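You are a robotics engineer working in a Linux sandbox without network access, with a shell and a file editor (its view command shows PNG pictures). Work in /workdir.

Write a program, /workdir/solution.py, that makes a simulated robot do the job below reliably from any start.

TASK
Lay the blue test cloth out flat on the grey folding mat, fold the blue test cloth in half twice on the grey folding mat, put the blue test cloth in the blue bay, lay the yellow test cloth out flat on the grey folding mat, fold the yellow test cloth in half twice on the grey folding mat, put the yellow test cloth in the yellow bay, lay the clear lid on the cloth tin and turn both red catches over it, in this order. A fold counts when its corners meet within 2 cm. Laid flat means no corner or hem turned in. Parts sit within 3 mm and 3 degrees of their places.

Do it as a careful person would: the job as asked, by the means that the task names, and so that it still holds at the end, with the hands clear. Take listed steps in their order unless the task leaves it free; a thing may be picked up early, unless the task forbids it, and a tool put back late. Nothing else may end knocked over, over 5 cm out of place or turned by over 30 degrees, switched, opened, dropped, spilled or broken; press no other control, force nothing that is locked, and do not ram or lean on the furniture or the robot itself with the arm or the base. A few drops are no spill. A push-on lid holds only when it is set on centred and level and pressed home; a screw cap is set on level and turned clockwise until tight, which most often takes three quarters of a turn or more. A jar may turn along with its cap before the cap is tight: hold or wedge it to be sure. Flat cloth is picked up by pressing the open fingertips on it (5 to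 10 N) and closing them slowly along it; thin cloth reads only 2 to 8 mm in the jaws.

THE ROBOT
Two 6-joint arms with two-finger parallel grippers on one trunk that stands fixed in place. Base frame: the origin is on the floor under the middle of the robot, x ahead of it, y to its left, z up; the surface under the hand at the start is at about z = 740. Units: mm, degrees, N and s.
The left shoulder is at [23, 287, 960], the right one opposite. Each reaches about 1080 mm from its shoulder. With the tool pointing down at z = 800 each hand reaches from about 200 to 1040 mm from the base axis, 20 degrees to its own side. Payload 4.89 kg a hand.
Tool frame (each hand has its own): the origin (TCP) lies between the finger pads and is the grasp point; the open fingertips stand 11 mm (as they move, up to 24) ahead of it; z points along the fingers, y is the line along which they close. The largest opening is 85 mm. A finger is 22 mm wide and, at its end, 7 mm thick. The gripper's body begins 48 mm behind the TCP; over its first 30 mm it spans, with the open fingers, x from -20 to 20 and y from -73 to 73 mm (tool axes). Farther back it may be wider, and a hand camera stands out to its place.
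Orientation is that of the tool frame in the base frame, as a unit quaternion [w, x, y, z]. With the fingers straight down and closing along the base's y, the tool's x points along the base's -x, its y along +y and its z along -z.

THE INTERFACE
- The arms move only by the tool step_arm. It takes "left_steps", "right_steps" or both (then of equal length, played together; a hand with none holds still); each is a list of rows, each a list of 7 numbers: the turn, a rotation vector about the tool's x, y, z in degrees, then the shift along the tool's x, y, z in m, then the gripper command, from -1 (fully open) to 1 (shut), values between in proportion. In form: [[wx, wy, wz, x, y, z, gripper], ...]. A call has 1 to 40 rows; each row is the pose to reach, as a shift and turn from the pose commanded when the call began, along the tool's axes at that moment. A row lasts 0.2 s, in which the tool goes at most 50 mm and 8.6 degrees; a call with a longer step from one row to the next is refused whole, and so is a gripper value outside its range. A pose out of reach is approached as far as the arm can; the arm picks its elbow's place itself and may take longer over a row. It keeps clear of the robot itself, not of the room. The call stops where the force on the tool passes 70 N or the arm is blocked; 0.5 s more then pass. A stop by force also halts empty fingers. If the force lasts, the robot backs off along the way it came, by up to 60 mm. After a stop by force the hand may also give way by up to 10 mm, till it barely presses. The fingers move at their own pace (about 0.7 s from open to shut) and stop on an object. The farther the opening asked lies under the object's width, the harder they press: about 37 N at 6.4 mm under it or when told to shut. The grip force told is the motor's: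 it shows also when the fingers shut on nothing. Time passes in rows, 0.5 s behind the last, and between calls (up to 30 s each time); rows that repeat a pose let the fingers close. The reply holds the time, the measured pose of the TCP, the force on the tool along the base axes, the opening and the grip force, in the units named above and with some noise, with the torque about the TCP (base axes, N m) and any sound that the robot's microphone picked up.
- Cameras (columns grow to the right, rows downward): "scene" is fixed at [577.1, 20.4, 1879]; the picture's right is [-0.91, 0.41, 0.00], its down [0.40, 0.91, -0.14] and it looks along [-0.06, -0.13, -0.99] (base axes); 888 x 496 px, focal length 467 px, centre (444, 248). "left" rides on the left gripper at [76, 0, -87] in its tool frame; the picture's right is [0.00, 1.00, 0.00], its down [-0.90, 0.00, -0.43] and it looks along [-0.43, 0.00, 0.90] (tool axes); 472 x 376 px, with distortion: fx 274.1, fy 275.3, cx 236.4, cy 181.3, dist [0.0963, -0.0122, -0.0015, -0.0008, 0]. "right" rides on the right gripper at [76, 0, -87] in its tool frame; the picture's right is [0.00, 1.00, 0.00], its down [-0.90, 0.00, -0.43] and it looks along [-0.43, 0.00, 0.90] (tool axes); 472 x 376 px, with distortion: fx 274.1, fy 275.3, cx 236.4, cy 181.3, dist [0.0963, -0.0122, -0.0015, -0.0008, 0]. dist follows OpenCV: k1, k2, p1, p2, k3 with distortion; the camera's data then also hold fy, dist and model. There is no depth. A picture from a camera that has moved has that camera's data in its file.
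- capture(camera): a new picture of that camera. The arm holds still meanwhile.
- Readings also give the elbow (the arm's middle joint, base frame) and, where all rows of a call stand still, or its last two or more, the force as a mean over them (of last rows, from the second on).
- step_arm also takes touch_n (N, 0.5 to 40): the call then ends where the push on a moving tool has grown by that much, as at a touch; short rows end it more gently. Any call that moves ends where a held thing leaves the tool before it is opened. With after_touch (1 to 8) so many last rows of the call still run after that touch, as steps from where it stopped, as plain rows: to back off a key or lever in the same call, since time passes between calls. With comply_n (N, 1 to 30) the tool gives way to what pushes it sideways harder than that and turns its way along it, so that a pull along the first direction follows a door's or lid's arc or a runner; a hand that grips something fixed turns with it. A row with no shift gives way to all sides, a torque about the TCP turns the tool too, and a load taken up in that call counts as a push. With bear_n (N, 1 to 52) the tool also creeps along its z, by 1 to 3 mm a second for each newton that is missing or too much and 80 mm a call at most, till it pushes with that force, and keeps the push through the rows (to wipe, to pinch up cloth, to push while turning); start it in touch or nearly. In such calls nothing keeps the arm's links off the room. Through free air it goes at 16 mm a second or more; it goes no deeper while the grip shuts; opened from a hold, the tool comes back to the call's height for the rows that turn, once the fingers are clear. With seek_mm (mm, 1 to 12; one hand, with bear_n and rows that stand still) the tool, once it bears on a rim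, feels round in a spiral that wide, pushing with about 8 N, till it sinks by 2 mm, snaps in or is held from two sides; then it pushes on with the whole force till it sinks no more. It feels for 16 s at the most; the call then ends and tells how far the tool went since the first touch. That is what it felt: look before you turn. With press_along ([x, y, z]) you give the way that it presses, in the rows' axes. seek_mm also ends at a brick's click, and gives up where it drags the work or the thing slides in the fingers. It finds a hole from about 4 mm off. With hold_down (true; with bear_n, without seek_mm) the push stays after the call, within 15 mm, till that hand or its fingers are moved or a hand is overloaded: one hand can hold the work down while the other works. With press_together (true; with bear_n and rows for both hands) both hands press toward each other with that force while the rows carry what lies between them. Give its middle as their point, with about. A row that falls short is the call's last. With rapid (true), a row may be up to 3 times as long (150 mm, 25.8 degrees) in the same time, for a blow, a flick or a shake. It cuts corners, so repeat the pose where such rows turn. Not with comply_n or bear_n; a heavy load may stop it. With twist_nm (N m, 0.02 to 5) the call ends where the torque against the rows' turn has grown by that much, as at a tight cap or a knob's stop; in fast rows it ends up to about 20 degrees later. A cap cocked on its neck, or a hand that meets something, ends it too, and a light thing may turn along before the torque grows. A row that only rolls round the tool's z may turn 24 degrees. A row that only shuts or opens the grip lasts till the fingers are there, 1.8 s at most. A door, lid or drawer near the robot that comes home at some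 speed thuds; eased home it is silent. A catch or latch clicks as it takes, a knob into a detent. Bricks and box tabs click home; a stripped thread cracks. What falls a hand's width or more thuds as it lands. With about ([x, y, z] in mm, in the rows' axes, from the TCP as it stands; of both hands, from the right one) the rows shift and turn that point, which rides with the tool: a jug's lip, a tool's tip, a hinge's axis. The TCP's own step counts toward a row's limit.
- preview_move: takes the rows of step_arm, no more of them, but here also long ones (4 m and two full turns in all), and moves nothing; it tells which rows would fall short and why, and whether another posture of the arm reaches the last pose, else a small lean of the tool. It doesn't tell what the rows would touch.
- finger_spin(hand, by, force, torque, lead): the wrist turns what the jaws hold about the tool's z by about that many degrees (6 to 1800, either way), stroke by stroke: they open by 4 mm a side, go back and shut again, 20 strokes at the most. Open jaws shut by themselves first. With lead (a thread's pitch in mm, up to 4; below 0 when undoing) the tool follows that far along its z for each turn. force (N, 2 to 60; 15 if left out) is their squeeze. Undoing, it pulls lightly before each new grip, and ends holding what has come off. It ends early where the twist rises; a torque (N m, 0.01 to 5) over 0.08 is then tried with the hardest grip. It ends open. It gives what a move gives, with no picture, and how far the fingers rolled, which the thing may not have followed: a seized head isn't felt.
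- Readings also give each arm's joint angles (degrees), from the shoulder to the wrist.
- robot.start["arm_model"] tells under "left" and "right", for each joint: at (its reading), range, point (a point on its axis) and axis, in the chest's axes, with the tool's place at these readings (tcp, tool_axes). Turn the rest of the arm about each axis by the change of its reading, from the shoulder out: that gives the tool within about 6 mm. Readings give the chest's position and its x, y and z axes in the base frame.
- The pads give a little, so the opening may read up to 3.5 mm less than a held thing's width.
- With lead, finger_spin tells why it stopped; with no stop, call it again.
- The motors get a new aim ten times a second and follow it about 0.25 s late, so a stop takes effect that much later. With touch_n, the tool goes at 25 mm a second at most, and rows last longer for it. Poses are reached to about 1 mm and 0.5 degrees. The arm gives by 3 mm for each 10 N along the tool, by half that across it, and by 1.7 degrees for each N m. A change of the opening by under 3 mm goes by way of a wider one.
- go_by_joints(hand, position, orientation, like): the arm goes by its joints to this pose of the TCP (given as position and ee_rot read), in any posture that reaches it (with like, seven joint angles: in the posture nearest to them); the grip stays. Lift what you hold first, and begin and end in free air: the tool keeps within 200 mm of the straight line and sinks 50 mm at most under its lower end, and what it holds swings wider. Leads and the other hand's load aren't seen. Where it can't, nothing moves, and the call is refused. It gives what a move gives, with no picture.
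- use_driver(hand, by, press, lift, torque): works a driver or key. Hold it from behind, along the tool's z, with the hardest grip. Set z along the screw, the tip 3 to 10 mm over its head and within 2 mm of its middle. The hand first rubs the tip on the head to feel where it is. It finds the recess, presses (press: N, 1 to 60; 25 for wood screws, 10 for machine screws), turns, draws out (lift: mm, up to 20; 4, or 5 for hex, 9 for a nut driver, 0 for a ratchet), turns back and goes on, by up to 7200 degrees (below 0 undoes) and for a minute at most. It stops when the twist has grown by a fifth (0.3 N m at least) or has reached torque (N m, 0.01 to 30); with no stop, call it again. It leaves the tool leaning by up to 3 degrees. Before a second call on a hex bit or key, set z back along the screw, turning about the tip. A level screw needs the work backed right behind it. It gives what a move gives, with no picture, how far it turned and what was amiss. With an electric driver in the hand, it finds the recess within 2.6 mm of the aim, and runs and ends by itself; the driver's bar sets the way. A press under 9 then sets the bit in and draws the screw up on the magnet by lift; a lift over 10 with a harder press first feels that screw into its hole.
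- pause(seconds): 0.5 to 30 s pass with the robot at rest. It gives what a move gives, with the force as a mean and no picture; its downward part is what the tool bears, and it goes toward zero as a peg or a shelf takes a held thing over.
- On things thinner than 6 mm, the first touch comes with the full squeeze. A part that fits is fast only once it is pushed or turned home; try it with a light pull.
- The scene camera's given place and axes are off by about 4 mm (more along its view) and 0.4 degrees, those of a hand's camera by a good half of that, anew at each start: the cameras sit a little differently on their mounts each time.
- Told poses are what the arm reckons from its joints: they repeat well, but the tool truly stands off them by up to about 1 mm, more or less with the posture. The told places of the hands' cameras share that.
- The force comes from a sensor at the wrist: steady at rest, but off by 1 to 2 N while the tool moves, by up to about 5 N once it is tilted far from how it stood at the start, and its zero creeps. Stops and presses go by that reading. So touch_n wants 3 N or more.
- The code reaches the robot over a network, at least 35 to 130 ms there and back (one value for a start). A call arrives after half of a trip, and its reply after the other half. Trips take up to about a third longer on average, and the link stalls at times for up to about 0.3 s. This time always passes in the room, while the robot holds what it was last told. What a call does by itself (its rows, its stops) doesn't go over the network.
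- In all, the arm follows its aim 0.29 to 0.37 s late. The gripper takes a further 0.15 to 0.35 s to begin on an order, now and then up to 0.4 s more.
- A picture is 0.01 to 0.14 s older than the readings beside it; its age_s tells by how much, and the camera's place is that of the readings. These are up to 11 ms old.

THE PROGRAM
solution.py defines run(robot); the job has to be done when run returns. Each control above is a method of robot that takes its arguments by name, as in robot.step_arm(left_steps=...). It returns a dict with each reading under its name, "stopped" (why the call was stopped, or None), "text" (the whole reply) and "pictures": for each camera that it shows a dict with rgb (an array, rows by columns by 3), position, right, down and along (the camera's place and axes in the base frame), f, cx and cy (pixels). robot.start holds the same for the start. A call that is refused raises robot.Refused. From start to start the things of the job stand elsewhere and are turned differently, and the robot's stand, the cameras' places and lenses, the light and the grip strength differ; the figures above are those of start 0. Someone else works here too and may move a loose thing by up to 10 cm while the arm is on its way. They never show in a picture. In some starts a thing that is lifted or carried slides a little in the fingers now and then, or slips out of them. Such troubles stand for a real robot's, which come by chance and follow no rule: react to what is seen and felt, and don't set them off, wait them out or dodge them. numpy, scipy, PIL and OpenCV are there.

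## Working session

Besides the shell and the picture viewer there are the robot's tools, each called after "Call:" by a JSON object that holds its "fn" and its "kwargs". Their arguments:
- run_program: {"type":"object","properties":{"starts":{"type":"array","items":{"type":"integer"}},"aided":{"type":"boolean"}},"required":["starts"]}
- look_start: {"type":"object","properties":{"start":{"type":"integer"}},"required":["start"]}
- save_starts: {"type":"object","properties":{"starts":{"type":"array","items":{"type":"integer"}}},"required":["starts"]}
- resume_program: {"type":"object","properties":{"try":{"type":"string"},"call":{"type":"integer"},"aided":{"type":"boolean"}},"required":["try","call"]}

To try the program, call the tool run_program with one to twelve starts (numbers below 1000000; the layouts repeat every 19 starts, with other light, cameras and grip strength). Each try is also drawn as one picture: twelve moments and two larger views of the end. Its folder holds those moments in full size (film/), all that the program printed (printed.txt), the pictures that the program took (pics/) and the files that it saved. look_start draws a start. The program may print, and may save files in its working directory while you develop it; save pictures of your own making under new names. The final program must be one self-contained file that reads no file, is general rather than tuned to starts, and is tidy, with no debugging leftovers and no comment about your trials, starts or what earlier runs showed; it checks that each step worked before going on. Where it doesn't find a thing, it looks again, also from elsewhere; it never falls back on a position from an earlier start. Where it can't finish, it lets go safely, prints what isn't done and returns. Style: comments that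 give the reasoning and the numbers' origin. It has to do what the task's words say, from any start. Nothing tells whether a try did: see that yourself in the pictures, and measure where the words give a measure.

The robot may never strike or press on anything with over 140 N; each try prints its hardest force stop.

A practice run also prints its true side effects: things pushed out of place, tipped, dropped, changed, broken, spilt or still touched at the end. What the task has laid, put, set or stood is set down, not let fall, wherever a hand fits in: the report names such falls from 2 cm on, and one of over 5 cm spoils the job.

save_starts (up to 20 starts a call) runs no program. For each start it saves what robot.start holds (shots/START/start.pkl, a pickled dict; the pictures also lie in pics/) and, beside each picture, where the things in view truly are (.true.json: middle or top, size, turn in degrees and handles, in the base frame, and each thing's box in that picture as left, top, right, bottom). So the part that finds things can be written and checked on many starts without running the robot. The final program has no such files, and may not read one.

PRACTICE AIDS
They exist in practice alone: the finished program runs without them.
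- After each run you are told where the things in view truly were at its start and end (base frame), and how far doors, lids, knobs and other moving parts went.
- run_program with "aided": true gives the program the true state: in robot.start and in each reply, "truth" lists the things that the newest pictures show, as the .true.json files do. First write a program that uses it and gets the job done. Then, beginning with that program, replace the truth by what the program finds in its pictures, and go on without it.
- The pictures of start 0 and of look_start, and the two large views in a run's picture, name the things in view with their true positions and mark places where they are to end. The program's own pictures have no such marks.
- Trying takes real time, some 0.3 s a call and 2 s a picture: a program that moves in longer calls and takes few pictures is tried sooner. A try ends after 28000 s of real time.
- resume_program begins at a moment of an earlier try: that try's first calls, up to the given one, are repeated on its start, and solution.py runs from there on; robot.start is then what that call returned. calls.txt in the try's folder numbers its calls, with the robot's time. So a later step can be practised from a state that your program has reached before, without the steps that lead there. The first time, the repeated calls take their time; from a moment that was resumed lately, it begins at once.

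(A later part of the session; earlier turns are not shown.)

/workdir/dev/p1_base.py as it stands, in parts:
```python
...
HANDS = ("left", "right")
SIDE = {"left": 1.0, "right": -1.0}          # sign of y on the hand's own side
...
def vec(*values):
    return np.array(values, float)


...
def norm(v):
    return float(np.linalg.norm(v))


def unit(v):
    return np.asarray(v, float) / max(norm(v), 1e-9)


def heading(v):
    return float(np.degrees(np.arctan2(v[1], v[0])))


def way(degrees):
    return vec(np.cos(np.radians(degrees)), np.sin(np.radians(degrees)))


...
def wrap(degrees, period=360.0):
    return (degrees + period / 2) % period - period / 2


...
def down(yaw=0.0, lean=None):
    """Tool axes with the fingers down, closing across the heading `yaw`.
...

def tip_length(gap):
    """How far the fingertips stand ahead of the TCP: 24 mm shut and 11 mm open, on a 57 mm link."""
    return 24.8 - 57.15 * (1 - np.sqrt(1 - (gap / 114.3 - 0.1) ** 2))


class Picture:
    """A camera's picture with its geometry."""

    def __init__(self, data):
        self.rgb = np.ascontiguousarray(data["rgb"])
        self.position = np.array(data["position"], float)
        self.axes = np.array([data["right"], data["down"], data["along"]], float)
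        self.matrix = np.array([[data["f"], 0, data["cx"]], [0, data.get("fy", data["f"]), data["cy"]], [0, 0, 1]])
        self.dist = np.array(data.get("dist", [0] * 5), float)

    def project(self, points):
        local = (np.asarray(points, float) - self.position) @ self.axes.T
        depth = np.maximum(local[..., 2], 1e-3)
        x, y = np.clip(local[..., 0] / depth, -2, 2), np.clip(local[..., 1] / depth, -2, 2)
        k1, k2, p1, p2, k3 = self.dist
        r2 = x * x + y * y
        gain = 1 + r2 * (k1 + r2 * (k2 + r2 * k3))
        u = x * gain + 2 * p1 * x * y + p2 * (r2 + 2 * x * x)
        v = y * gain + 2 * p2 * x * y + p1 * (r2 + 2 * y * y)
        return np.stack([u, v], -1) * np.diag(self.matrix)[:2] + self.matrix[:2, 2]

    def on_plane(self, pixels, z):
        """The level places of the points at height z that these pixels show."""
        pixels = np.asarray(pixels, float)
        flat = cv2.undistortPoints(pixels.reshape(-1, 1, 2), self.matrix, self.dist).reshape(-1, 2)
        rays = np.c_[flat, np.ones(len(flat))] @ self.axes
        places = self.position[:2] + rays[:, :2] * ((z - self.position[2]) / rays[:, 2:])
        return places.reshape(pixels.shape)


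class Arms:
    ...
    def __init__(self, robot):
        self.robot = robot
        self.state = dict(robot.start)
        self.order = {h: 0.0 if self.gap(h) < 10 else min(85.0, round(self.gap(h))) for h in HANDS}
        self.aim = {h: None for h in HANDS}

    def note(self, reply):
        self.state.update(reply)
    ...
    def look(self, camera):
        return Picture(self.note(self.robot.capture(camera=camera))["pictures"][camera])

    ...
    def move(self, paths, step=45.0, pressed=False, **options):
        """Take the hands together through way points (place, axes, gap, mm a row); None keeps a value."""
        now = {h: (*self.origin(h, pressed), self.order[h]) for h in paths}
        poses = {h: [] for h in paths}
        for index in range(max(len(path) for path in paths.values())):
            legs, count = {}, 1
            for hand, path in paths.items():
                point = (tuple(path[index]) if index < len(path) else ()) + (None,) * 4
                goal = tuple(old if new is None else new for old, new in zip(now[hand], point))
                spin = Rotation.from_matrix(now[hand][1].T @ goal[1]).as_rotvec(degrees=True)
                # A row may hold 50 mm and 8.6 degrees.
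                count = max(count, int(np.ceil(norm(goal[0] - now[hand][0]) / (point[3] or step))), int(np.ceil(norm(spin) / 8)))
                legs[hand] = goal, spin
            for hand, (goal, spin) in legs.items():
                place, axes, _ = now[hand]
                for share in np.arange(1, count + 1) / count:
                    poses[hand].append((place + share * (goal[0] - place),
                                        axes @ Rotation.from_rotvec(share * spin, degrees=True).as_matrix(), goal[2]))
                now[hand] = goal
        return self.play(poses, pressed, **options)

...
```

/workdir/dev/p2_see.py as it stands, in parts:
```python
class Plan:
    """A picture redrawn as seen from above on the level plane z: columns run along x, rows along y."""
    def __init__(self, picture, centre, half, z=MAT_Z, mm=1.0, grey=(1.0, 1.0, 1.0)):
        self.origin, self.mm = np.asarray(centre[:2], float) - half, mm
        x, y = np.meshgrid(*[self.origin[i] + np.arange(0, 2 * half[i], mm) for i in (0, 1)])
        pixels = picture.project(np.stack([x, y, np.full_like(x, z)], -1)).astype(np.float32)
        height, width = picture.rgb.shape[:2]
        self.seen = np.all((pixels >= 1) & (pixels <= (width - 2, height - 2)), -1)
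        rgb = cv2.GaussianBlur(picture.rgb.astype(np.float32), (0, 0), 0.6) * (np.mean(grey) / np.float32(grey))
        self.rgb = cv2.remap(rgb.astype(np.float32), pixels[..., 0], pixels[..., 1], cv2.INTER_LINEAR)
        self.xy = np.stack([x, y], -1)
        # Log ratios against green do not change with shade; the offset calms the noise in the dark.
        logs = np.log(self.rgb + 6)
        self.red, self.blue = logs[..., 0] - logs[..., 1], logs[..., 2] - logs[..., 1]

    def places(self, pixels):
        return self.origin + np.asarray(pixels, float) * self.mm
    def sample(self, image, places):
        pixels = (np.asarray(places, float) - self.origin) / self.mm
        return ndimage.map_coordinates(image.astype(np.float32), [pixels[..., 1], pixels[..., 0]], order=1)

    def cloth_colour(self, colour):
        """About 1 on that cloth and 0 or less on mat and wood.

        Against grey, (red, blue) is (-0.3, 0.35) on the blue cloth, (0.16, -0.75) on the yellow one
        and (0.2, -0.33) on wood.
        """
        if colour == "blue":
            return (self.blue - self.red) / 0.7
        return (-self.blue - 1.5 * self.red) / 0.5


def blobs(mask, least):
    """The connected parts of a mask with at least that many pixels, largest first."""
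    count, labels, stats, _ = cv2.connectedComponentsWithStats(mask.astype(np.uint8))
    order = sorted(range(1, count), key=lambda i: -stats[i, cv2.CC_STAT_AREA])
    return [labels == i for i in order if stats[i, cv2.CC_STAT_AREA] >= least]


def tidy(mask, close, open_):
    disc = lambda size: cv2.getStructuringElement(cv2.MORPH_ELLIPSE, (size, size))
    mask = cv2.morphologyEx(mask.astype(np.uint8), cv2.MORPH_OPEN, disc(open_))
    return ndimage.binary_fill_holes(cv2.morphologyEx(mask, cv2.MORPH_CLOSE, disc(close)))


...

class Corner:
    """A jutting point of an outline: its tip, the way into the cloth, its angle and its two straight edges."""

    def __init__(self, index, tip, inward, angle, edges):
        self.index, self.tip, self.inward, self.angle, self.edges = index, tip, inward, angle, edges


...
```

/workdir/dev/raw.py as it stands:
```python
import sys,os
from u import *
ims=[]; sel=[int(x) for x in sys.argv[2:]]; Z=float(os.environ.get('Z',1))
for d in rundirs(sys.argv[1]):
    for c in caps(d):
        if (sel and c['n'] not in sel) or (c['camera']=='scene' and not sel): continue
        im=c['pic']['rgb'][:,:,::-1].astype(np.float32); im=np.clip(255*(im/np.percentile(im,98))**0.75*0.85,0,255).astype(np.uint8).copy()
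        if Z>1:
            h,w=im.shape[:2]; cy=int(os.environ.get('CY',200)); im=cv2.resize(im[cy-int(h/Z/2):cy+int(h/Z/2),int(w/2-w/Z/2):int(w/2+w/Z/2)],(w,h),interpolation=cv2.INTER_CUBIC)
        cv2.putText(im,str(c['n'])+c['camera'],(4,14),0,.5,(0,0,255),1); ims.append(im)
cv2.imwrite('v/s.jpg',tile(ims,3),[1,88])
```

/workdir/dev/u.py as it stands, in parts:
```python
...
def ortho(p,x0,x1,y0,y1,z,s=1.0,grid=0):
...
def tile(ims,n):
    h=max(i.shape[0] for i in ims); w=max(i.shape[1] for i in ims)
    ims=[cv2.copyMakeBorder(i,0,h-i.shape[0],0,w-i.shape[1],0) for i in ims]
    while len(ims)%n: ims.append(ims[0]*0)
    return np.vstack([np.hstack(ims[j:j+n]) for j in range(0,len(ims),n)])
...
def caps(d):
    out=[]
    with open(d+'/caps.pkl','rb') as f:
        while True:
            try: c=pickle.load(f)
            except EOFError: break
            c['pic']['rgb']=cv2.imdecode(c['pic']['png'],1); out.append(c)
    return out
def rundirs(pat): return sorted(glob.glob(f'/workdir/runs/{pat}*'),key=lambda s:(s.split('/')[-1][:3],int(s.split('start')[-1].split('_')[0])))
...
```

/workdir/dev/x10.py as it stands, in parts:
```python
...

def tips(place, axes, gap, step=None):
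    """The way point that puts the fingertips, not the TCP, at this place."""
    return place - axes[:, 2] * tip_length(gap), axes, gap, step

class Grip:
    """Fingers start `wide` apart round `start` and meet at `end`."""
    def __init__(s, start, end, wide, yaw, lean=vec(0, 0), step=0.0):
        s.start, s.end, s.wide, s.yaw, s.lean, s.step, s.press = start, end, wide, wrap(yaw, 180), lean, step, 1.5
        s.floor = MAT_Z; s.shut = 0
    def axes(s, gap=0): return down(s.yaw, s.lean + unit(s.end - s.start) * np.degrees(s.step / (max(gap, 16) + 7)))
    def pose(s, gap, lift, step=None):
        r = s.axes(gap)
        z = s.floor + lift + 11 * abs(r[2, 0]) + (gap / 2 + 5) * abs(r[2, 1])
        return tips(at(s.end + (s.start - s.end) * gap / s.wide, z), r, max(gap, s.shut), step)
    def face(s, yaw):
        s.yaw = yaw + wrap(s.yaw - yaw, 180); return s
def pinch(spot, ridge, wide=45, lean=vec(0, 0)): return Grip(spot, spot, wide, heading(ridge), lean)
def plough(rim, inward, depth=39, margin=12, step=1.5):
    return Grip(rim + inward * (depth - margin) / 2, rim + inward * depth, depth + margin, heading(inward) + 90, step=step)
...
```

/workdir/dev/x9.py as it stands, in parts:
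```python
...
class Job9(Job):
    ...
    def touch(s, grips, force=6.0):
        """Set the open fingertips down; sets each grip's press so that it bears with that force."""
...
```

```bash
cd /workdir/dev; cut -c1-230 ../runs/035_start1/log.txt | grep -v capture; python3 raw.py 035_start1 | tail -1
```

```text
[1 3s t=2.4] step_arm 8  l:[479.8, 290.0, 1099.7] F[-0.2, -0.5, 0.3] T[0.08, -0.03] g85.1/0.1 r:[530.7, -129.8, 1103.6] F[-0.7, -0.4, 0.1] T[0.06, -0.1] g85.1/0.1
[4 9s t=6.0] step_arm 12  l:[670.7, 238.2, 1063.0] F[-0.1, -0.4, 0.3] T[0.04, -0.02] g85.1/0.1 r:[640.4, -400.7, 1003.6] F[-0.4, -0.2, 0.3] T[0.01, -0.02] g85.1/0.1
[7 14s t=10.0] step_arm 23  l:[631.2, 225.4, 941.5] F[0.1, -0.2, 0.3] T[0.03, 0.01] g85.1/0.0 r:[612.2, -319.6, 929.8] F[-1.8, 0.4, 0.2] T[-0.08, -0.21] g85.1/0.1 | right hand out of reach, approached as far as the arm can: row 15
[9 21s t=14.4] step_arm 8  l:[609.3, 209.1, 779.9] F[-0.1, 0.3, 0.1] T[-0.06, -0.01] g18.1/33.4 | the right forearm leant on something, up to 63 N | hardest press of base, trunk or arm so far: 63 N
[11 30s t=19.0] step_arm 19  l:[594.9, 67.9, 900.0] F[0.0, -0.2, -1.7] T[0.03, 0.01] g18.1/34.0 | the right forearm leant on something, up to 62 N | hardest press of base, trunk or arm so far: 63 N
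{'name': 'clear tin lid', 'centre': [595.0, 68.0, 879.0], 'size': [184.0, 358.0, 34.0], 'yaw': -89.0, 'tilt': 1, 'foot_top_z': [860.0, 898.0]}
[14 39s t=22.7] step_arm 14  r:[594.4, -350.7, 997.1] F[-0.1, -0.3, 0.2] T[0.06, -0.01] g85.1/0.0 | the right forearm leant on something, up to 60 N | hardest press of base, trunk or arm so far: 63 N
[15 43s t=25.6] step_arm 6  l:[594.7, -80.4, 789.5] F[-0.3, 0.1, -2.5] T[-0.03, -0.04] g18.1/33.8 | hardest press of base, trunk or arm so far: 63 N
[16 46s t=27.1] step_arm 5 {'touch_n': 4} l:[594.6, -81.2, 780.6] F[-0.5, -0.4, -2.5] T[0.07, -0.07] g18.1/33.4 STOP stopped in row 5 (left hand): the force on the tool changed by as much | hardest press of base, trunk or arm so f
[17 50s t=30.8] step_arm 13  l:[477.8, 258.3, 1021.2] F[-0.2, 0.0, 0.2] T[0.0, -0.04] g50.4/0.2 | hardest press of base, trunk or arm so far: 63 N
[18 53s t=33.0] step_arm 7  r:[595.0, -80.2, 889.3] F[-0.3, -0.3, 0.3] T[0.05, -0.05] g85.1/0.0 | hardest press of base, trunk or arm so far: 63 N
{'name': 'clear tin lid', 'centre': [594.0, -81.0, 759.0], 'size': [184.0, 358.0, 34.0], 'yaw': -89.0, 'tilt': 0, 'foot_top_z': [742.0, 776.0]}
[20 56s t=34.8] step_arm 5  r:[595.3, -80.9, 771.8] F[-0.5, -0.2, 0.4] T[0.03, -0.04] g85.1/0.0 | hardest press of base, trunk or arm so far: 63 N
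[22 60s t=37.1] step_arm 1  r:[595.1, -80.5, 772.5] F[0.6, 0.3, 0.1] T[0.0, 0.03] g60.0/33.3 | hardest press of base, trunk or arm so far: 63 N
[24 64s t=38.9] step_arm 5  r:[593.5, -81.1, 859.5] F[0.0, -0.5, -3.0] T[0.07, 0.01] g60.0/33.3 | hardest press of base, trunk or arm so far: 63 N
{'name': 'clear tin lid', 'centre': [593.0, -81.0, 846.0], 'size': [184.0, 358.0, 34.0], 'yaw': -89.0, 'tilt': 0, 'foot_top_z': [829.0, 863.0]}
[26 70s t=42.1] step_arm 12  r:[641.4, -441.9, 833.4] F[0.0, -0.3, -2.4] T[0.06, 0.0] g60.0/33.5 | hardest press of base, trunk or arm so far: 63 N
{'name': 'clear tin lid', 'centre': [641.0, -442.0, 820.0], 'size': [184.0, 358.0, 34.0], 'yaw': -90.0, 'tilt': 1, 'foot_top_z': [801.0, 838.0]}
[28 75s t=44.9] step_arm 12 {'touch_n': 4} r:[640.5, -441.7, 811.5] F[-0.4, -0.1, -2.4] T[-0.02, -0.08] g60.0/33.1 STOP stopped in row 11 (right hand): the force on the tool changed by as mu | hardest press of base, trunk or arm s
{'name': 'clear tin lid', 'centre': [640.0, -442.0, 798.0], 'size': [184.0, 358.0, 34.0], 'yaw': -90.0, 'tilt': 0, 'foot_top_z': [781.0, 815.0]}
[30 79s t=47.4] step_arm 6  r:[639.9, -400.2, 1004.2] F[-0.5, -0.4, -0.2] T[0.04, -0.03] g85.1/0.1 | hardest press of base, trunk or arm so far: 63 N
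{'name': 'clear tin lid', 'centre': [641.0, -442.0, 798.0], 'size': [184.0, 358.0, 34.0], 'yaw': -90.0, 'tilt': 0, 'foot_top_z': [781.0, 815.0]} {'name': 'cloth tin', 'centre': [640.0, -442.0, 765.0], 'size': [184.0, 402.0, 51.0],
[32 83s t=50.8] step_arm 23  r:[538.1, -401.9, 935.7] F[0.1, -0.4, 0.3] T[0.05, 0.05] g85.1/0.0 | right hand out of reach, approached as far as the arm can: row 13 (row 13: joint 6 at its end (1 is at the shoulder); short by 8.0 m
[34 86s t=52.5] step_arm 15  r:[537.9, -402.9, 934.5] F[0.3, 0.0, 0.2] T[0.0, 0.07] g24.3/0.0 | right hand out of reach, approached as far as the arm can: row 1 (row 1: joint 6 at its end (1 is at the shoulder); short by 10.0 mm a
[36 89s t=54.2] step_arm 12  r:[537.0, -403.6, 934.1] F[0.1, -0.5, 0.2] T[0.06, 0.03] g13.1/0.1 | right hand out of reach, approached as far as the arm can: row 1 (row 1: joint 6 at its end (1 is at the shoulder); short by 12.0 mm
[37 90s t=55.1] step_arm 16  r:[536.6, -404.7, 934.0] F[0.0, -0.1, 0.1] T[0.01, 0.01] g13.1/0.1 | right hand out of reach, approached as far as the arm can: row 1 (row 1: joint 6 at its end (1 is at the shoulder); short by 9.0 mm 
30 0.0 [0.01, 0.01, 0.0] [640.0, -442.0, 765.0]
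[39 92s t=56.2] step_arm 20  r:[536.4, -406.0, 933.0] F[0.1, -0.2, 0.2] T[0.01, 0.02] g13.1/0.0 | right hand out of reach, approached as far as the arm can: row 1 (row 1: joint 6 at its end (1 is at the shoulder); short by 7.0 mm 
60 0.0 [0.01, 0.02, -0.01] [640.0, -442.0, 765.0]
[41 94s t=57.2] step_arm 23  r:[535.2, -406.3, 933.0] F[0.0, -0.3, 0.1] T[0.04, 0.02] g13.1/0.1 | right hand out of reach, approached as far as the arm can: row 1 (row 1: joint 6 at its end (1 is at the shoulder); short by 6.0 mm 
85 0.0 [0.04, 0.02, -0.01] [640.0, -442.0, 765.0]
[43 101s t=62.8] step_arm 24  r:[456.4, -437.0, 836.7] F[16.1, 8.7, 32.7] T[0.49, -0.17] g14.8/4.3 | hardest press of base, trunk or arm so far: 63 N
100 -0.0 [0.49, -0.17, -0.2] [639.0, -442.0, 765.0]
[45 104s t=65.0] step_arm 7  r:[441.6, -439.7, 891.5] F[-0.4, -0.3, -0.7] T[0.01, -0.03] g23.6/0.1 | hardest press of base, trunk or arm so far: 63 N
[46 107s t=68.2] step_arm 12  r:[830.9, -451.6, 893.6] F[-0.2, -0.4, 0.3] T[0.04, -0.01] g85.1/0.1 | hardest press of base, trunk or arm so far: 63 N
[48 110s t=70.0] step_arm 5  r:[831.6, -438.9, 823.8] F[-0.3, -0.3, 0.2] T[0.04, -0.01] g24.3/0.1 | hardest press of base, trunk or arm so far: 63 N
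[50 112s t=71.2] step_arm 2  r:[830.5, -438.2, 823.5] F[-0.1, -0.1, 0.2] T[0.01, 0.0] g13.7/0.0 | hardest press of base, trunk or arm so far: 63 N
[51 113s t=72.9] step_arm 5  r:[831.1, -438.9, 823.2] F[0.9, 0.3, 0.3] T[0.07, 0.01] g13.7/0.4 | hardest press of base, trunk or arm so far: 63 N
30 16.8 [0.07, 0.01, -0.02] [639.0, -442.0, 765.0]
[53 117s t=74.7] step_arm 5  r:[831.1, -439.0, 823.2] F[0.0, -0.7, -0.1] T[0.03, 0.0] g13.7/0.5 | hardest press of base, trunk or arm so far: 63 N
60 48.4 [0.03, 0.0, -0.03] [639.0, -442.0, 765.0]
[55 120s t=76.5] step_arm 5  r:[831.3, -438.9, 823.9] F[-0.4, -1.0, 0.0] T[-0.01, 0.01] g13.7/0.6 | hardest press of base, trunk or arm so far: 63 N
85 75.6 [-0.01, 0.01, -0.02] [639.0, -442.0, 765.0]
[57 122s t=78.0] step_arm 3  r:[830.6, -438.7, 824.1] F[-1.3, -4.1, 1.5] T[-0.08, -0.03] g14.1/1.9 | heard: click | hardest press of base, trunk or arm so far: 63 N
100 90.0 [-0.08, -0.03, -0.04] [639.0, -442.0, 765.0]
[59 126s t=80.6] step_arm 7  r:[830.9, -437.5, 903.3] F[-0.3, -0.2, 0.2] T[0.0, -0.03] g23.6/0.1 | hardest press of base, trunk or arm so far: 63 N
[60 129s t=83.7] step_arm 12  r:[640.0, -400.6, 1004.3] F[0.3, -0.5, -0.2] T[0.06, 0.06] g85.1/0.0 | hardest press of base, trunk or arm so far: 63 N
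{'name': 'clear tin lid', 'centre': [640.0, -442.0, 798.0], 'size': [184.0, 358.0, 34.0], 'yaw': -90.0, 'tilt': 0, 'foot_top_z': [781.0, 815.0]} {'name': 'cloth tin', 'centre': [639.0, -442.0, 765.0], 'size': [184.0, 402.0, 51.0],
```

```bash
cd /workdir/dev; python3 raw.py 035_start1 2 5 6 8 10 12 13 19 21 23 25 27 29 31 47 49 58 61; python3 -c "
import cv2; im=cv2.imread('v/s.jpg'); print(im.shape)"
```

```text
(4512, 1416, 3)
```

View /workdir/dev/v/s.jpg

```text
read_image /workdir/dev/v/s.jpg failed: ret.returncode=1, ret.stderr=b'convert: the picture is 1416x4512 pixels; each side may be at most 4096\n'
```

```bash
cd /workdir/dev; sed -i 's/def rundirs(pat): return sorted(glob.glob(f.\/workdir\/runs\/{pat}\*.)/def rundirs(pat): return sorted(glob.glob(f"\/workdir\/runs\/{pat}"+("" if "start" in pat else "*"))/' u.py; python3 raw.py 035_start1 2 5 6 8 12 13 19 25 27 31 47 61
```

```text
(no output)
```

View /workdir/dev/v/s.jpg

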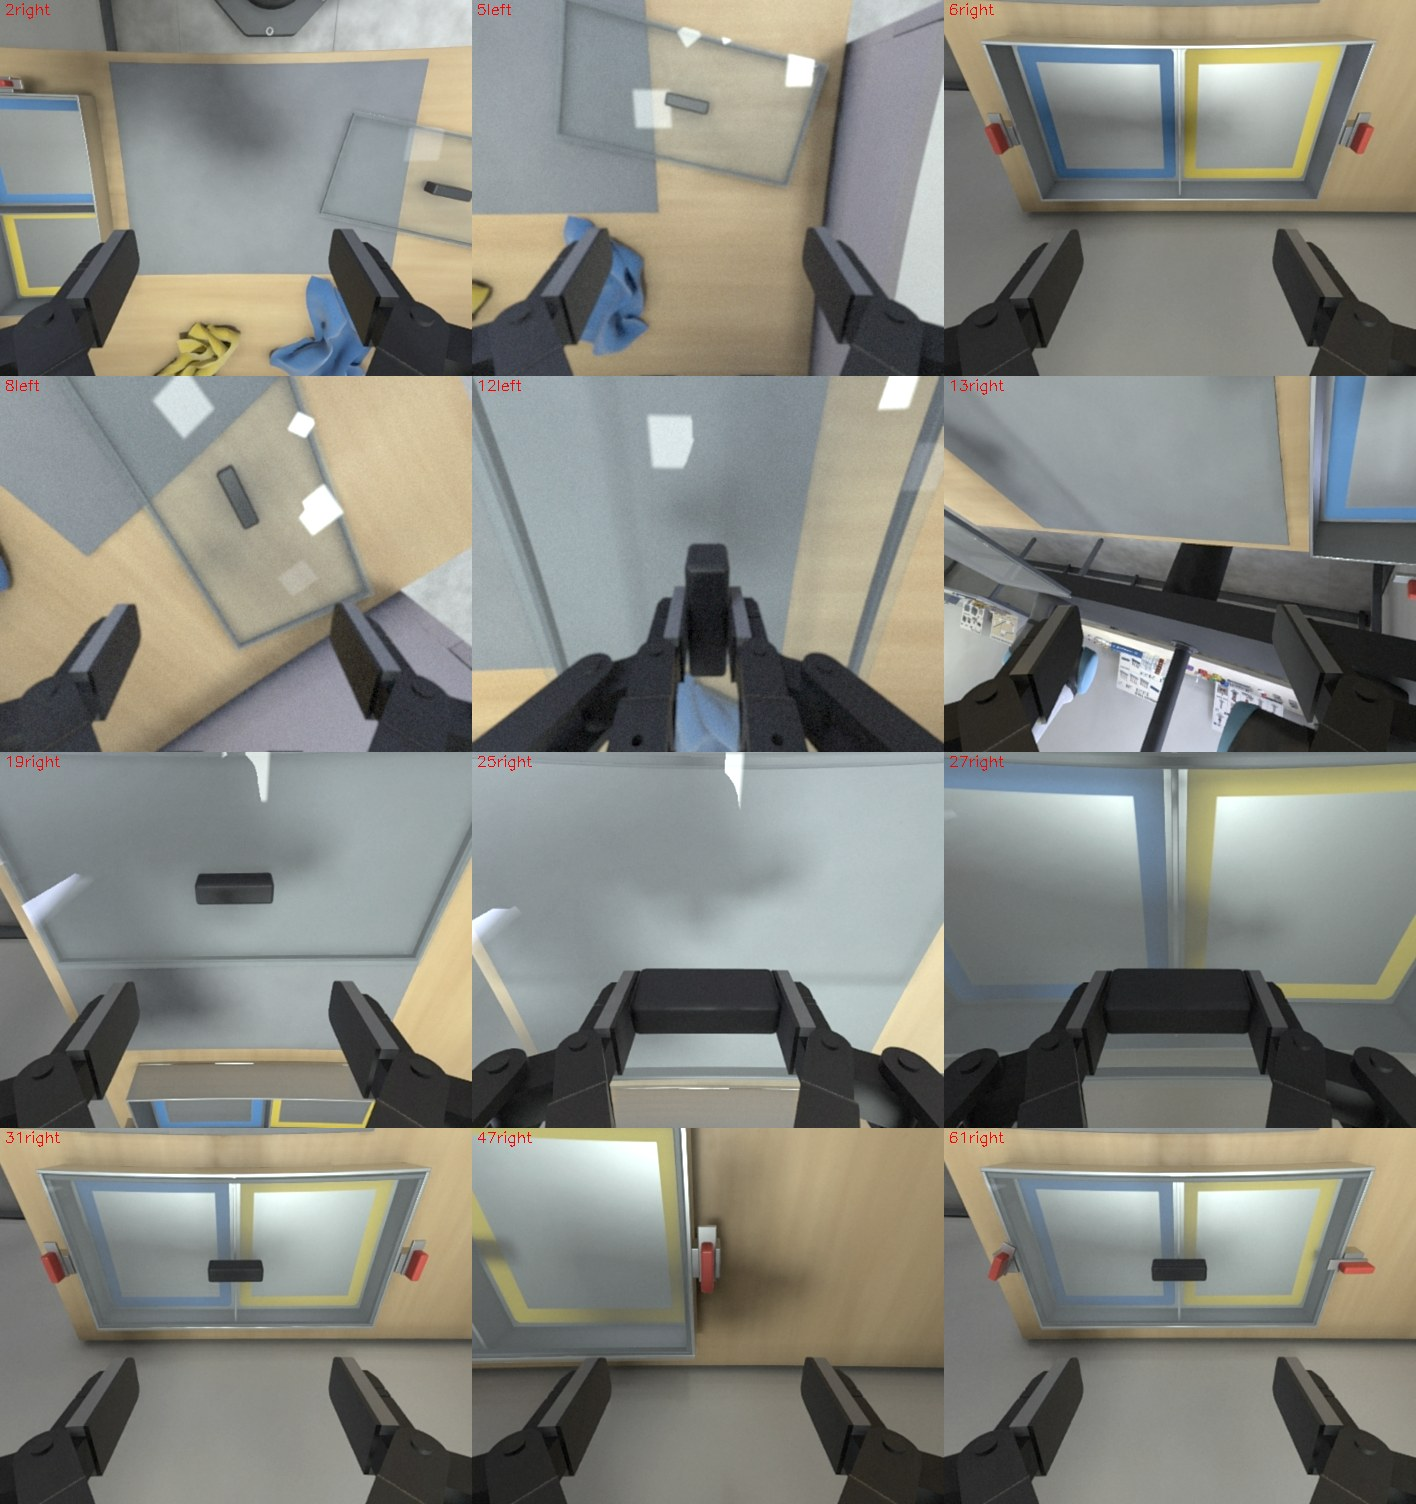

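```bash
cd /workdir/dev; cat > t5.py <<'EOF'
from u import *
ims=[]
def g(im):
    im=im.astype(np.float32); return np.clip(255*(im/np.percentile(im,98))**0.9*0.9,0,255).astype(np.uint8)
cs={c['n']:c for c in caps('../runs/035_start1')}
def lidview(c,z,name='clear tin lid'):
    t=c['truth'][name]; x,y,_=t['centre']
    im=g(ortho(c['pic'],x-215,x+215,y-110,y+110,z,0.5)); 
    for a,b in ((179,92),):
        cv2.rectangle(im,(int((110-b)*2),int((215-a)*2)),(int((110+b)*2),int((215+a)*2)),(0,0,255),1)
    cv2.drawMarker(im,(220,430),(0,255,0))
    if name!='clear tin lid':
        for s in(-1,1): cv2.drawMarker(im,(220,430+s*384),(0,255,0))
    return im
ims=[lidview(cs[19],745),lidview(cs[6],787,'cloth tin'),lidview(cs[6],803,'cloth tin'),lidview(cs[31],787,'cloth tin')]
cv2.imwrite('v/s.jpg',tile(ims,4),[1,90])
EOF
python3 t5.py
```

```text
(no output)
```

View /workdir/dev/v/s.jpg

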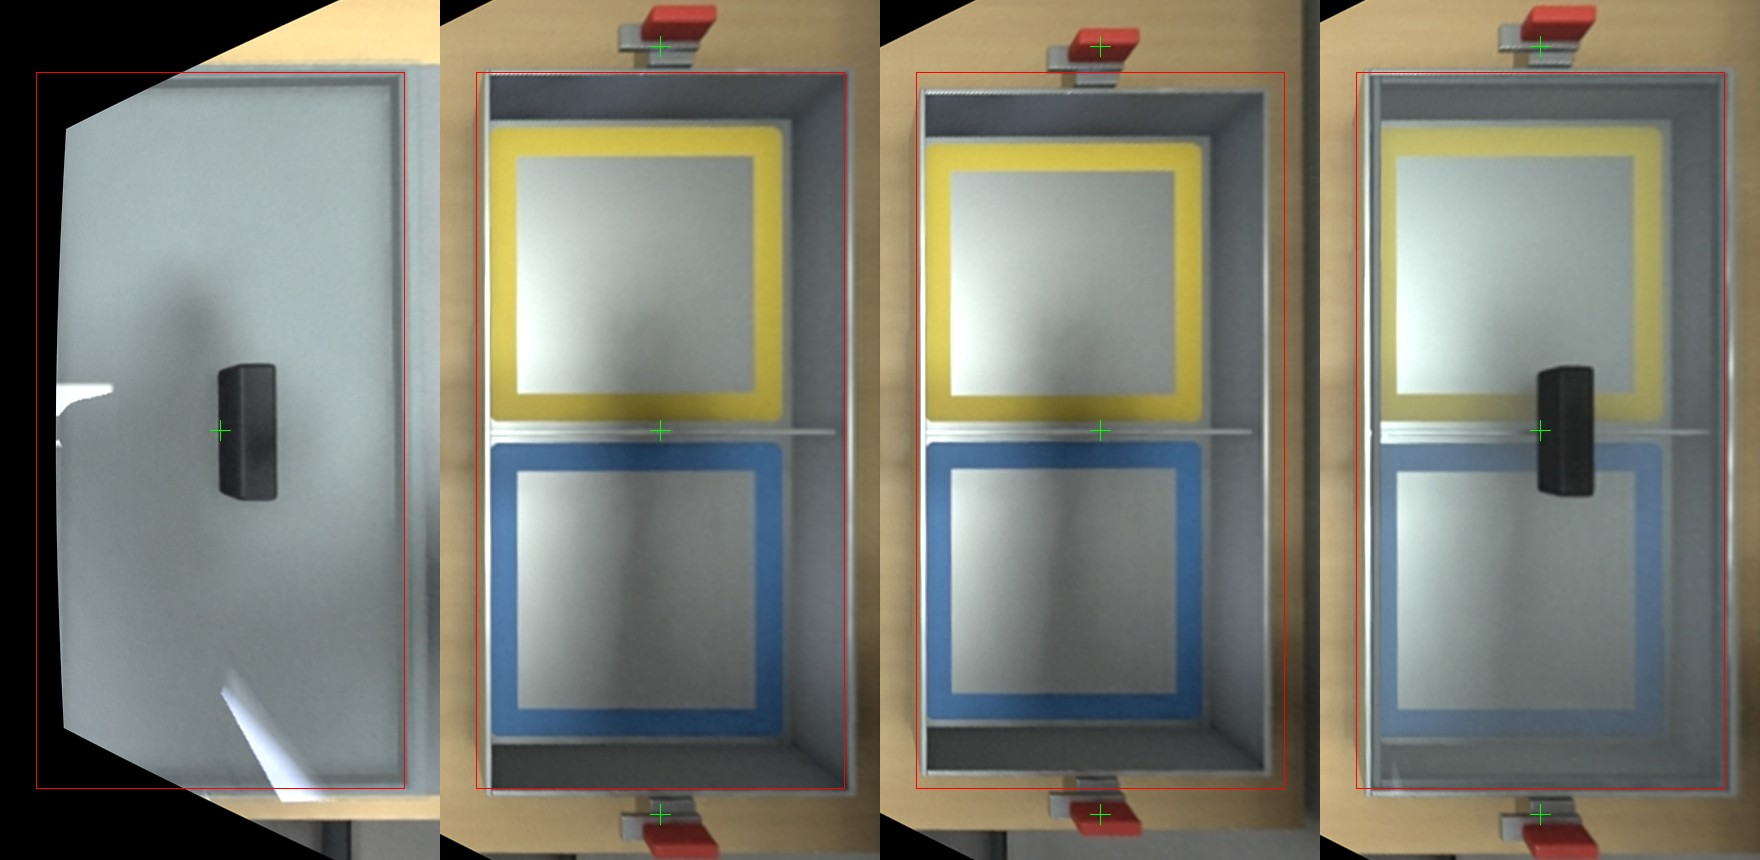

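```bash
cd /workdir/dev; grep -c leant ../runs/035*/log.txt; python3 - <<'EOF'
import pickle,numpy as np
from scipy.spatial.transform import Rotation as R
for s in range(0,19,3):
    st=pickle.load(open(f'../shots/{s}/start.pkl','rb')); p=st['pictures']['right']
    w,x,y,z=st['right_ee_rot']; r=R.from_quat([x,y,z,w]).as_matrix()
    print(s,np.round(r.T@(np.array(p['position'])-st['right_position']),1),np.round(r.T@p['along'],3),p['f'],p['cx'],p['cy'],p['dist'][:2],p['rgb'].shape)
EOF
python3 - <<'EOF'
import re
s=open('/workdir/dev/p1_base.py').read()
s=s.replace('''def tip_length(gap):''','''def attitude(hand, place, axes):
    """The yaw and lean that give these axes. The yaw is taken on the turn that the wrist can make there.

    The last joint swings 175 degrees either way from the arm's own heading; the arm's plane passes
    through its base axis at (60, 420) and 133 mm beside the tool (arm_model).
    """
    lean = unit(axes[:2, 2]) * np.degrees(np.arccos(np.clip(-axes[2, 2], -1, 1)))
    x = down(0, lean).T @ axes[:, 0]
    reach = place[:2] - vec(60, 420 * SIDE[hand])
    middle = heading(reach) + SIDE[hand] * np.degrees(np.arcsin(133 / max(norm(reach), 200)))
    return middle + wrap(heading((x[0], -x[1])) - middle), lean


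def tip_length(gap):''')
s=s.replace('''

class Picture:''','''

def tips(place, axes, gap, step=None):
    """The way point that puts the fingertips, not the TCP, at this place."""
    return place - axes[:, 2] * tip_length(gap), axes, gap, step


def eye(place, height, yaw=0.0, lean=-10.0):
    """The way point from which a hand's camera, `height` above a place, has it in the part that no finger hides.

    The camera rides at (76, 0, -87) on the tool, and that part's middle lies 16 degrees off the tool's axis.
    """
    axes = down(yaw, way(yaw) * lean)
    ray = down(yaw, way(yaw) * (lean + 16))[:, 2]
    return place + ray * height / ray[2] - axes @ vec(76, 0, -87), axes, 85


class Picture:''')
a=s.index('    def __init__(self, data):'); b=s.index('        self.matrix')
s=s[:a]+'''    def __init__(self, data, mount=np.zeros(6)):
        """`mount` corrects the told place (mm) and axes (degrees), both along the camera's own axes."""
        self.data = data
        self.rgb = np.ascontiguousarray(data["rgb"])
        told = np.array([data["right"], data["down"], data["along"]], float)
        self.position = np.array(data["position"], float) + mount[:3] @ told
        self.axes = Rotation.from_rotvec(mount[3:], degrees=True).as_matrix() @ told
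'''+s[b:]
s=s.replace('''        self.aim = {h: None for h in HANDS}
''','''        self.aim = {h: None for h in HANDS}
        self.mount = {camera: np.zeros(6) for camera in (*HANDS, "scene")}
''')
s=s.replace('''["pictures"][camera])''','''["pictures"][camera], self.mount[camera])''')
a=s.index('                spin = Rotation.from_matrix(now'); b=s.index('                now[hand] = goal')
s=s[:a]+'''                ends = [np.r_[place, np.hstack(attitude(hand, place, axes))] for place, axes, _ in (now[hand], goal)]
                leg = ends[1] - ends[0]
                # A row may hold 50 mm and 8.6 degrees.
                count = max(count, int(np.ceil(norm(leg[:3]) / (point[3] or step))), int(np.ceil((abs(leg[3]) + norm(leg[4:]) * (0.7 if abs(leg[3]) > 5 else 1)) / 8)))
                legs[hand] = goal, ends
            for hand, (goal, ends) in legs.items():
                poses[hand] += [(row[:3], down(row[3], row[4:]), goal[2]) for row in np.linspace(*ends, count + 1)[1:]]
'''+s[b:]
s=s.replace("int(np.ceil((abs(leg[3]) + norm(leg[4:]) * (0.7 if abs(leg[3]) > 5 else 1)) / 8)))","int(np.ceil((abs(leg[3]) + norm(leg[4:])) / 8.3)))")
open('/workdir/dev/p1_base.py','w').write(s)
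EOF
sed -i '/^def tips(place/,/^$/d' x10.py
python3 - <<'EOF'
s=open('/workdir/dev/p2_see.py').read()
s=s.replace('''        rgb = cv2.GaussianBlur(picture.rgb''','''        # A hand camera's open fingers fill the lower corners of its picture and its palm the lower rim.
        across, low = np.moveaxis((pixels - picture.matrix[:2, 2]) / picture.matrix[0, 0], -1, 0)
        self.seen &= (low < 0.62) & ((np.abs(across) < 0.32) | (low < 0.10 + 0.65 * np.maximum(0, np.abs(across) - 0.47)))
        rgb = cv2.GaussianBlur(picture.rgb''')
s=s.replace('''        self.red, self.blue = logs[..., 0] - logs[..., 1], logs[..., 2] - logs[..., 1]
''','''        self.red, self.blue = logs[..., 0] - logs[..., 1], logs[..., 2] - logs[..., 1]
        self.light = logs.mean(-1)
''')
s=s.replace('''    def cloth_colour(self''','''    def dark_lines(self, width):
        """How much darker each place is than what lies on both sides of it, within that many mm."""
        light = np.where(self.seen, self.light, 0).astype(np.float32)
        return cv2.morphologyEx(light, cv2.MORPH_BLACKHAT, disc(width / self.mm)) * self.seen

    def cloth_colour(self''')
s=s.replace('''def tidy(mask, close, open_):
    disc = lambda size: cv2.getStructuringElement(cv2.MORPH_ELLIPSE, (size, size))
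''','''def disc(size):
    return cv2.getStructuringElement(cv2.MORPH_ELLIPSE, (int(size) | 1,) * 2)


def tidy(mask, close, open_):
''')
s=s.replace('''class Corner:''','''class Box:
    """A level rectangle: its centre, the heading of its length, and its length and width."""

    def __init__(self, centre, yaw, size):
        self.centre, self.yaw, self.size = np.asarray(centre, float), float(yaw), np.asarray(size, float)

    def normals(self, sides):
        return way(self.yaw + 90 * sides).T

    def corners(self):
        return cv2.boxPoints((tuple(self.centre), tuple(self.size), self.yaw)).astype(float)

    def misfit(self, places, sides):
        return ((places - self.centre) * self.normals(sides)).sum(1) - self.size[sides % 2] / 2

    def trace(self, plan, image, reach, least, order):
        """Places within `reach` of the sides where the image (order 0) or its outward slope (order 1) peaks."""
        sides = np.repeat(np.arange(4), 30)
        normals = self.normals(sides)
        along = np.tile(np.linspace(-0.46, 0.46, 30), 4) * self.size[1 - sides % 2]
        feet = self.centre + normals * self.size[sides % 2, None] / 2 + self.normals(sides + 1) * along[:, None]
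        lines = feet[:, None] + normals[:, None] * np.arange(-reach, reach, 0.25)[:, None]
        profiles = ndimage.gaussian_filter1d(plan.sample(image, lines), 6, axis=1, order=order) * 4 ** order
        good = (profiles.max(1) > least) & (plan.sample(plan.seen, lines).min(1) > 0.9)
        return lines[np.arange(len(lines)), profiles.argmax(1)][good], sides[good]

    def fitted(self, places, sides):
        """The rectangle of this size that fits the traced places best, and how many of each side's agree with it."""
        def box(values):
            return Box(values[:2], values[2], self.size)
        best = box(optimize.least_squares(lambda v: box(v).misfit(places, sides), [*self.centre, self.yaw], loss="cauchy").x)
        return best, np.bincount(sides[np.abs(best.misfit(places, sides)) < 3], minlength=4)


def best_box(plan, image, size, rings, yaws):
    """Where a pattern of nested rectangles (growth in mm, weight) matches a plan's image best."""
    half = int(np.hypot(*size) / 2 / plan.mm) + 6
    best = -np.inf, None
    for yaw in yaws:
        pattern = np.zeros((2 * half + 1,) * 2, np.float32)
        for growth, weight in rings:
            ring = Box((half, half), yaw, (np.asarray(size) + growth) / plan.mm).corners()
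            cv2.polylines(pattern, [np.int32(ring * 16)], True, weight, shift=4)
        score = cv2.filter2D(image.astype(np.float32), -1, pattern / np.abs(pattern).sum(), borderType=cv2.BORDER_CONSTANT)
        _, most, _, pixel = cv2.minMaxLoc(score)
        if most > best[0]:
            best = most, Box(plan.places(pixel), yaw, size)
    return best[1]


def mat_edges(picture, mat):
    """Places on the mat's edges near this guess: outward, grey gives way to wood there."""
    plan = Plan(picture, mat.centre, mat.size / 2 + 40)
    return mat.trace(plan, plan.red - plan.blue, 12, 0.04, 1)


def find_mat(picture):
    plan = Plan(picture, picture.position, vec(480, 480), mm=3)
    # Clipping keeps the strong colours of the cloths and the tin's frames from outweighing the wood.
    wood = plan.red - plan.blue
    wood = np.clip(wood - np.median(wood[plan.seen]), -0.5, 0.5) * plan.seen
    guess = best_box(plan, wood, MAT_SIZE, ((8, 1), (-8, -1)), np.arange(-6, 6.1, 1.5))
    mat, support = guess.fitted(*mat_edges(picture, guess))
    return mat if np.sort(support)[1] >= 12 else None


def find_lid(picture, centre, half):
    """The lid on the table, by its rim: the clear plate hardly shows, and the handle may shine like the mat."""
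    plan = Plan(picture, centre, half, z=RIM_Z, mm=2)
    lines = cv2.GaussianBlur(np.minimum(plan.dark_lines(14), 0.2), (0, 0), 1.2)
    guess = best_box(plan, lines, RIM_SIZE, ((0, 2), (-24, -1), (24, -1)), np.arange(-90, 90, 2.0))
    plan = Plan(picture, guess.centre, vec(220, 220), z=RIM_Z)
    lid, support = guess.fitted(*guess.trace(plan, plan.dark_lines(14), 8, 0.03, 0))
    return lid if np.sort(support)[1] >= 10 and support.sum() >= 60 else None


def block(plan, picture, mask, z, height):
    """Centre, heading, length and width of the upright block at mid-height z that has this silhouette."""
    places = plan.xy[mask]
    centre = places.mean(0)
    # Seen from the side, the block's height smears the silhouette along the line of sight.
    smear = (centre - picture.position[:2]) / (picture.position[2] - z) * height
    spreads, axes = np.linalg.eigh(np.cov(places.T) - np.outer(smear, smear) / 12)
    return Box(centre, wrap(heading(axes[:, 1]), 180), np.sqrt(12 * np.abs(spreads[::-1])))


def find_knobs(picture, grey):
    """The front and the back catch's red knob, or None."""
    plan = Plan(picture, picture.position, vec(420, 420), z=KNOB_Z, grey=grey)
    # Against grey the knobs have a red ratio near 1; wood and yellow stay under 0.3.
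    knobs = [block(plan, picture, mask, KNOB_Z, 16) for mask in blobs((plan.red > 0.5) & plan.seen, 120)[:4]]
    for front in knobs:
        for back in knobs:
            if back.centre[0] > front.centre[0] and abs(norm(back.centre - front.centre) - KNOB_SPAN) < 12:
                return front, back
    return None


def find_handle(picture, tin):
    """The lid's black handle over the light tin, or None."""
    plan = Plan(picture, tin.centre, vec(110, 90), z=SEATED_HANDLE_Z)
    for mask in blobs(tidy(plan.dark_lines(61) > 0.55, 9, 3), 600):
        handle = block(plan, picture, mask, SEATED_HANDLE_Z, 26)
        if abs(handle.size[0] - HANDLE[0]) < 10 and handle.size[1] < 32:
            return handle
    return None


class Corner:''')
s='''
# Sizes and heights of the things, in mm, as measured in the hand cameras' pictures and by touch.
MAT_SIZE = (366, 476)
RIM_SIZE, RIM_Z = (350, 170), 744.0          # the grey rim under the lid's plate; it sinks into the tin
HANDLE = (60, 18)
SEATED_HANDLE_Z = 802.0                      # the handle's mid-height with the lid on the tin
KNOB_SPAN, KNOB_Z = 384.0, 804.0
'''+'\n'+s
open('/workdir/dev/p2_see.py','w').write(s)
EOF
cat > t6.py <<'EOF'
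exec(open('p1_base.py').read()); exec(open('p2_see.py').read())
import time
from u import caps, rundirs
np.set_printoptions(precision=1,suppress=True)
for d in rundirs('035'):
    cs={c['n']:c for c in caps(d)}; P=lambda n: Picture(cs[n]['pic'])
    t=time.time(); m=find_mat(P(2)); T=cs[2]['truth']; print(d,'mat',m and (m.centre-T['grey folding mat']['top'][:2],round(m.yaw,2)),round(time.time()-t,2))
    pl=Plan(P(2),m.centre,vec(170,170),mm=4); grey=np.median(pl.rgb[pl.seen],0)
    for n in (5,8,19):
        if 'clear tin lid' not in cs[n]['truth']: continue
        t=time.time(); l=find_lid(P(n),P(n).position,vec(400,400)); L=cs[n]['truth']['clear tin lid']; print(' lid',n,l and (l.centre-L['centre'][:2],round(wrap(l.yaw-L['yaw']-90,180),2)),round(time.time()-t,2))
    for n in (6,31,61):
        k=find_knobs(P(n),grey); 
        if k is None: print(' knobs none',n); continue
        T=cs[n]['truth']; c=(k[0].centre+k[1].centre)/2; h=find_handle(P(n),Box(c,0,(1,1)))
        print(' knobs',n,c-T['cloth tin']['centre'][:2],round(norm(k[0].centre-k[1].centre),1),round(heading(k[1].centre-k[0].centre),2),[(round(x.yaw),x.size) for x in k],'handle',h and (h.centre-c,round(h.yaw,1),h.size))
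EOF
python3 t6.py
```

```text
../runs/035_start1/log.txt:4
../runs/035_start12/log.txt:0
../runs/035_start9/log.txt:0
0 [ 77.1  -0.2 -87.3] [-0.432  0.     0.902] 274.1 236.4 181.3 [ 0.0963 -0.0122] (376, 472, 3)
3 [ 76.8  -0.7 -88.4] [-0.43   0.001  0.903] 274.1 236.4 181.3 [ 0.0963 -0.0122] (376, 472, 3)
6 [ 76.4   0.6 -87.9] [-0.43  -0.002  0.903] 274.1 236.4 181.3 [ 0.0963 -0.0122] (376, 472, 3)
9 [ 74.6  -0.7 -88.1] [-0.431  0.     0.902] 274.1 236.4 181.3 [ 0.0963 -0.0122] (376, 472, 3)
12 [ 74.6   0.4 -87.9] [-0.429 -0.     0.903] 274.1 236.4 181.3 [ 0.0963 -0.0122] (376, 472, 3)
15 [ 76.6  -0.2 -88. ] [-0.43   0.002  0.903] 274.1 236.4 181.3 [ 0.0963 -0.0122] (376, 472, 3)
18 [ 74.9  -0.7 -88.2] [-0.43   0.001  0.903] 274.1 236.4 181.3 [ 0.0963 -0.0122] (376, 472, 3)
/workdir/runs/035_start1 mat (array([ 2.3, -3.9]), 0.2) 0.19
 lid 5 (array([ 1.1, -1.8]), 0.16) 0.87
 lid 8 (array([ 0.9, -2.8]), -0.04) 0.78
 lid 19 None 0.81
 knobs 6 [-0.8 -1.6] 386.2 0.12 [(87, array([30.5, 12.5])), (-88, array([30.7, 11.8]))] handle None
 knobs 31 [-0.9 -1.6] 386.5 0.1 [(87, array([30.6, 12.5])), (-88, array([31., 11.]))] handle (array([ 0.3, -3.9]), 0.5, array([60. , 23.9]))
 knobs 61 [-1.2 -2.9] 382.4 -0.23 [(54, array([35.5,  8.3])), (-2, array([32.4, 10.9]))] handle (array([ 1.1, -2.3]), 0.3, array([60. , 23.9]))
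/workdir/runs/035_start9 mat None 0.1Traceback (most recent call last):
  File "/workdir/dev/t6.py", line 8, in <module>
    pl=Plan(P(2),m.centre,vec(170,170),mm=4); grey=np.median(pl.rgb[pl.seen],0)
                 ^^^^^^^^
AttributeError: 'NoneType' object has no attribute 'centre'
```

```bash
cd /workdir/dev; cat > t7.py <<'EOF'
exec(open('p1_base.py').read()); exec(open('p2_see.py').read())
from u import caps, rundirs, tile
ims=[]
for d in rundirs('035'):
    cs={c['n']:c for c in caps(d)}; picture=Picture(cs[2]['pic'])
    plan = Plan(picture, picture.position, vec(480, 480), mm=3)
    wood = plan.red - plan.blue
    wood = np.clip(wood - np.median(wood[plan.seen]), -0.5, 0.5) * plan.seen
    guess = best_box(plan, wood, MAT_SIZE, ((8, 1), (-8, -1)), np.arange(-6, 6.1, 1.5))
    mat, support = guess.fitted(*mat_edges(picture, guess)); print(guess.centre,guess.yaw,mat.centre,mat.yaw,support)
    ims+=[picture.rgb[:,:,::-1],cv2.cvtColor(np.uint8(128+250*wood),cv2.COLOR_GRAY2BGR)]
cv2.imwrite('v/s.jpg',tile(ims,2),[1,85])
EOF
python3 t7.py
```

```text
[597.8 -85.5] 0.0 [597.28995977 -85.90741394] 0.19930701743782353 [21 17 30 20]
[ 445.9 -131.8] 0.0 [ 446.14287547 -134.02479081] -0.18402190407458924 [30  0  0 24]
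[ 493.7 -184.5] 0.0 [ 494.58375618 -184.14771876] 0.04266088757323935 [21 24  0 28]
```

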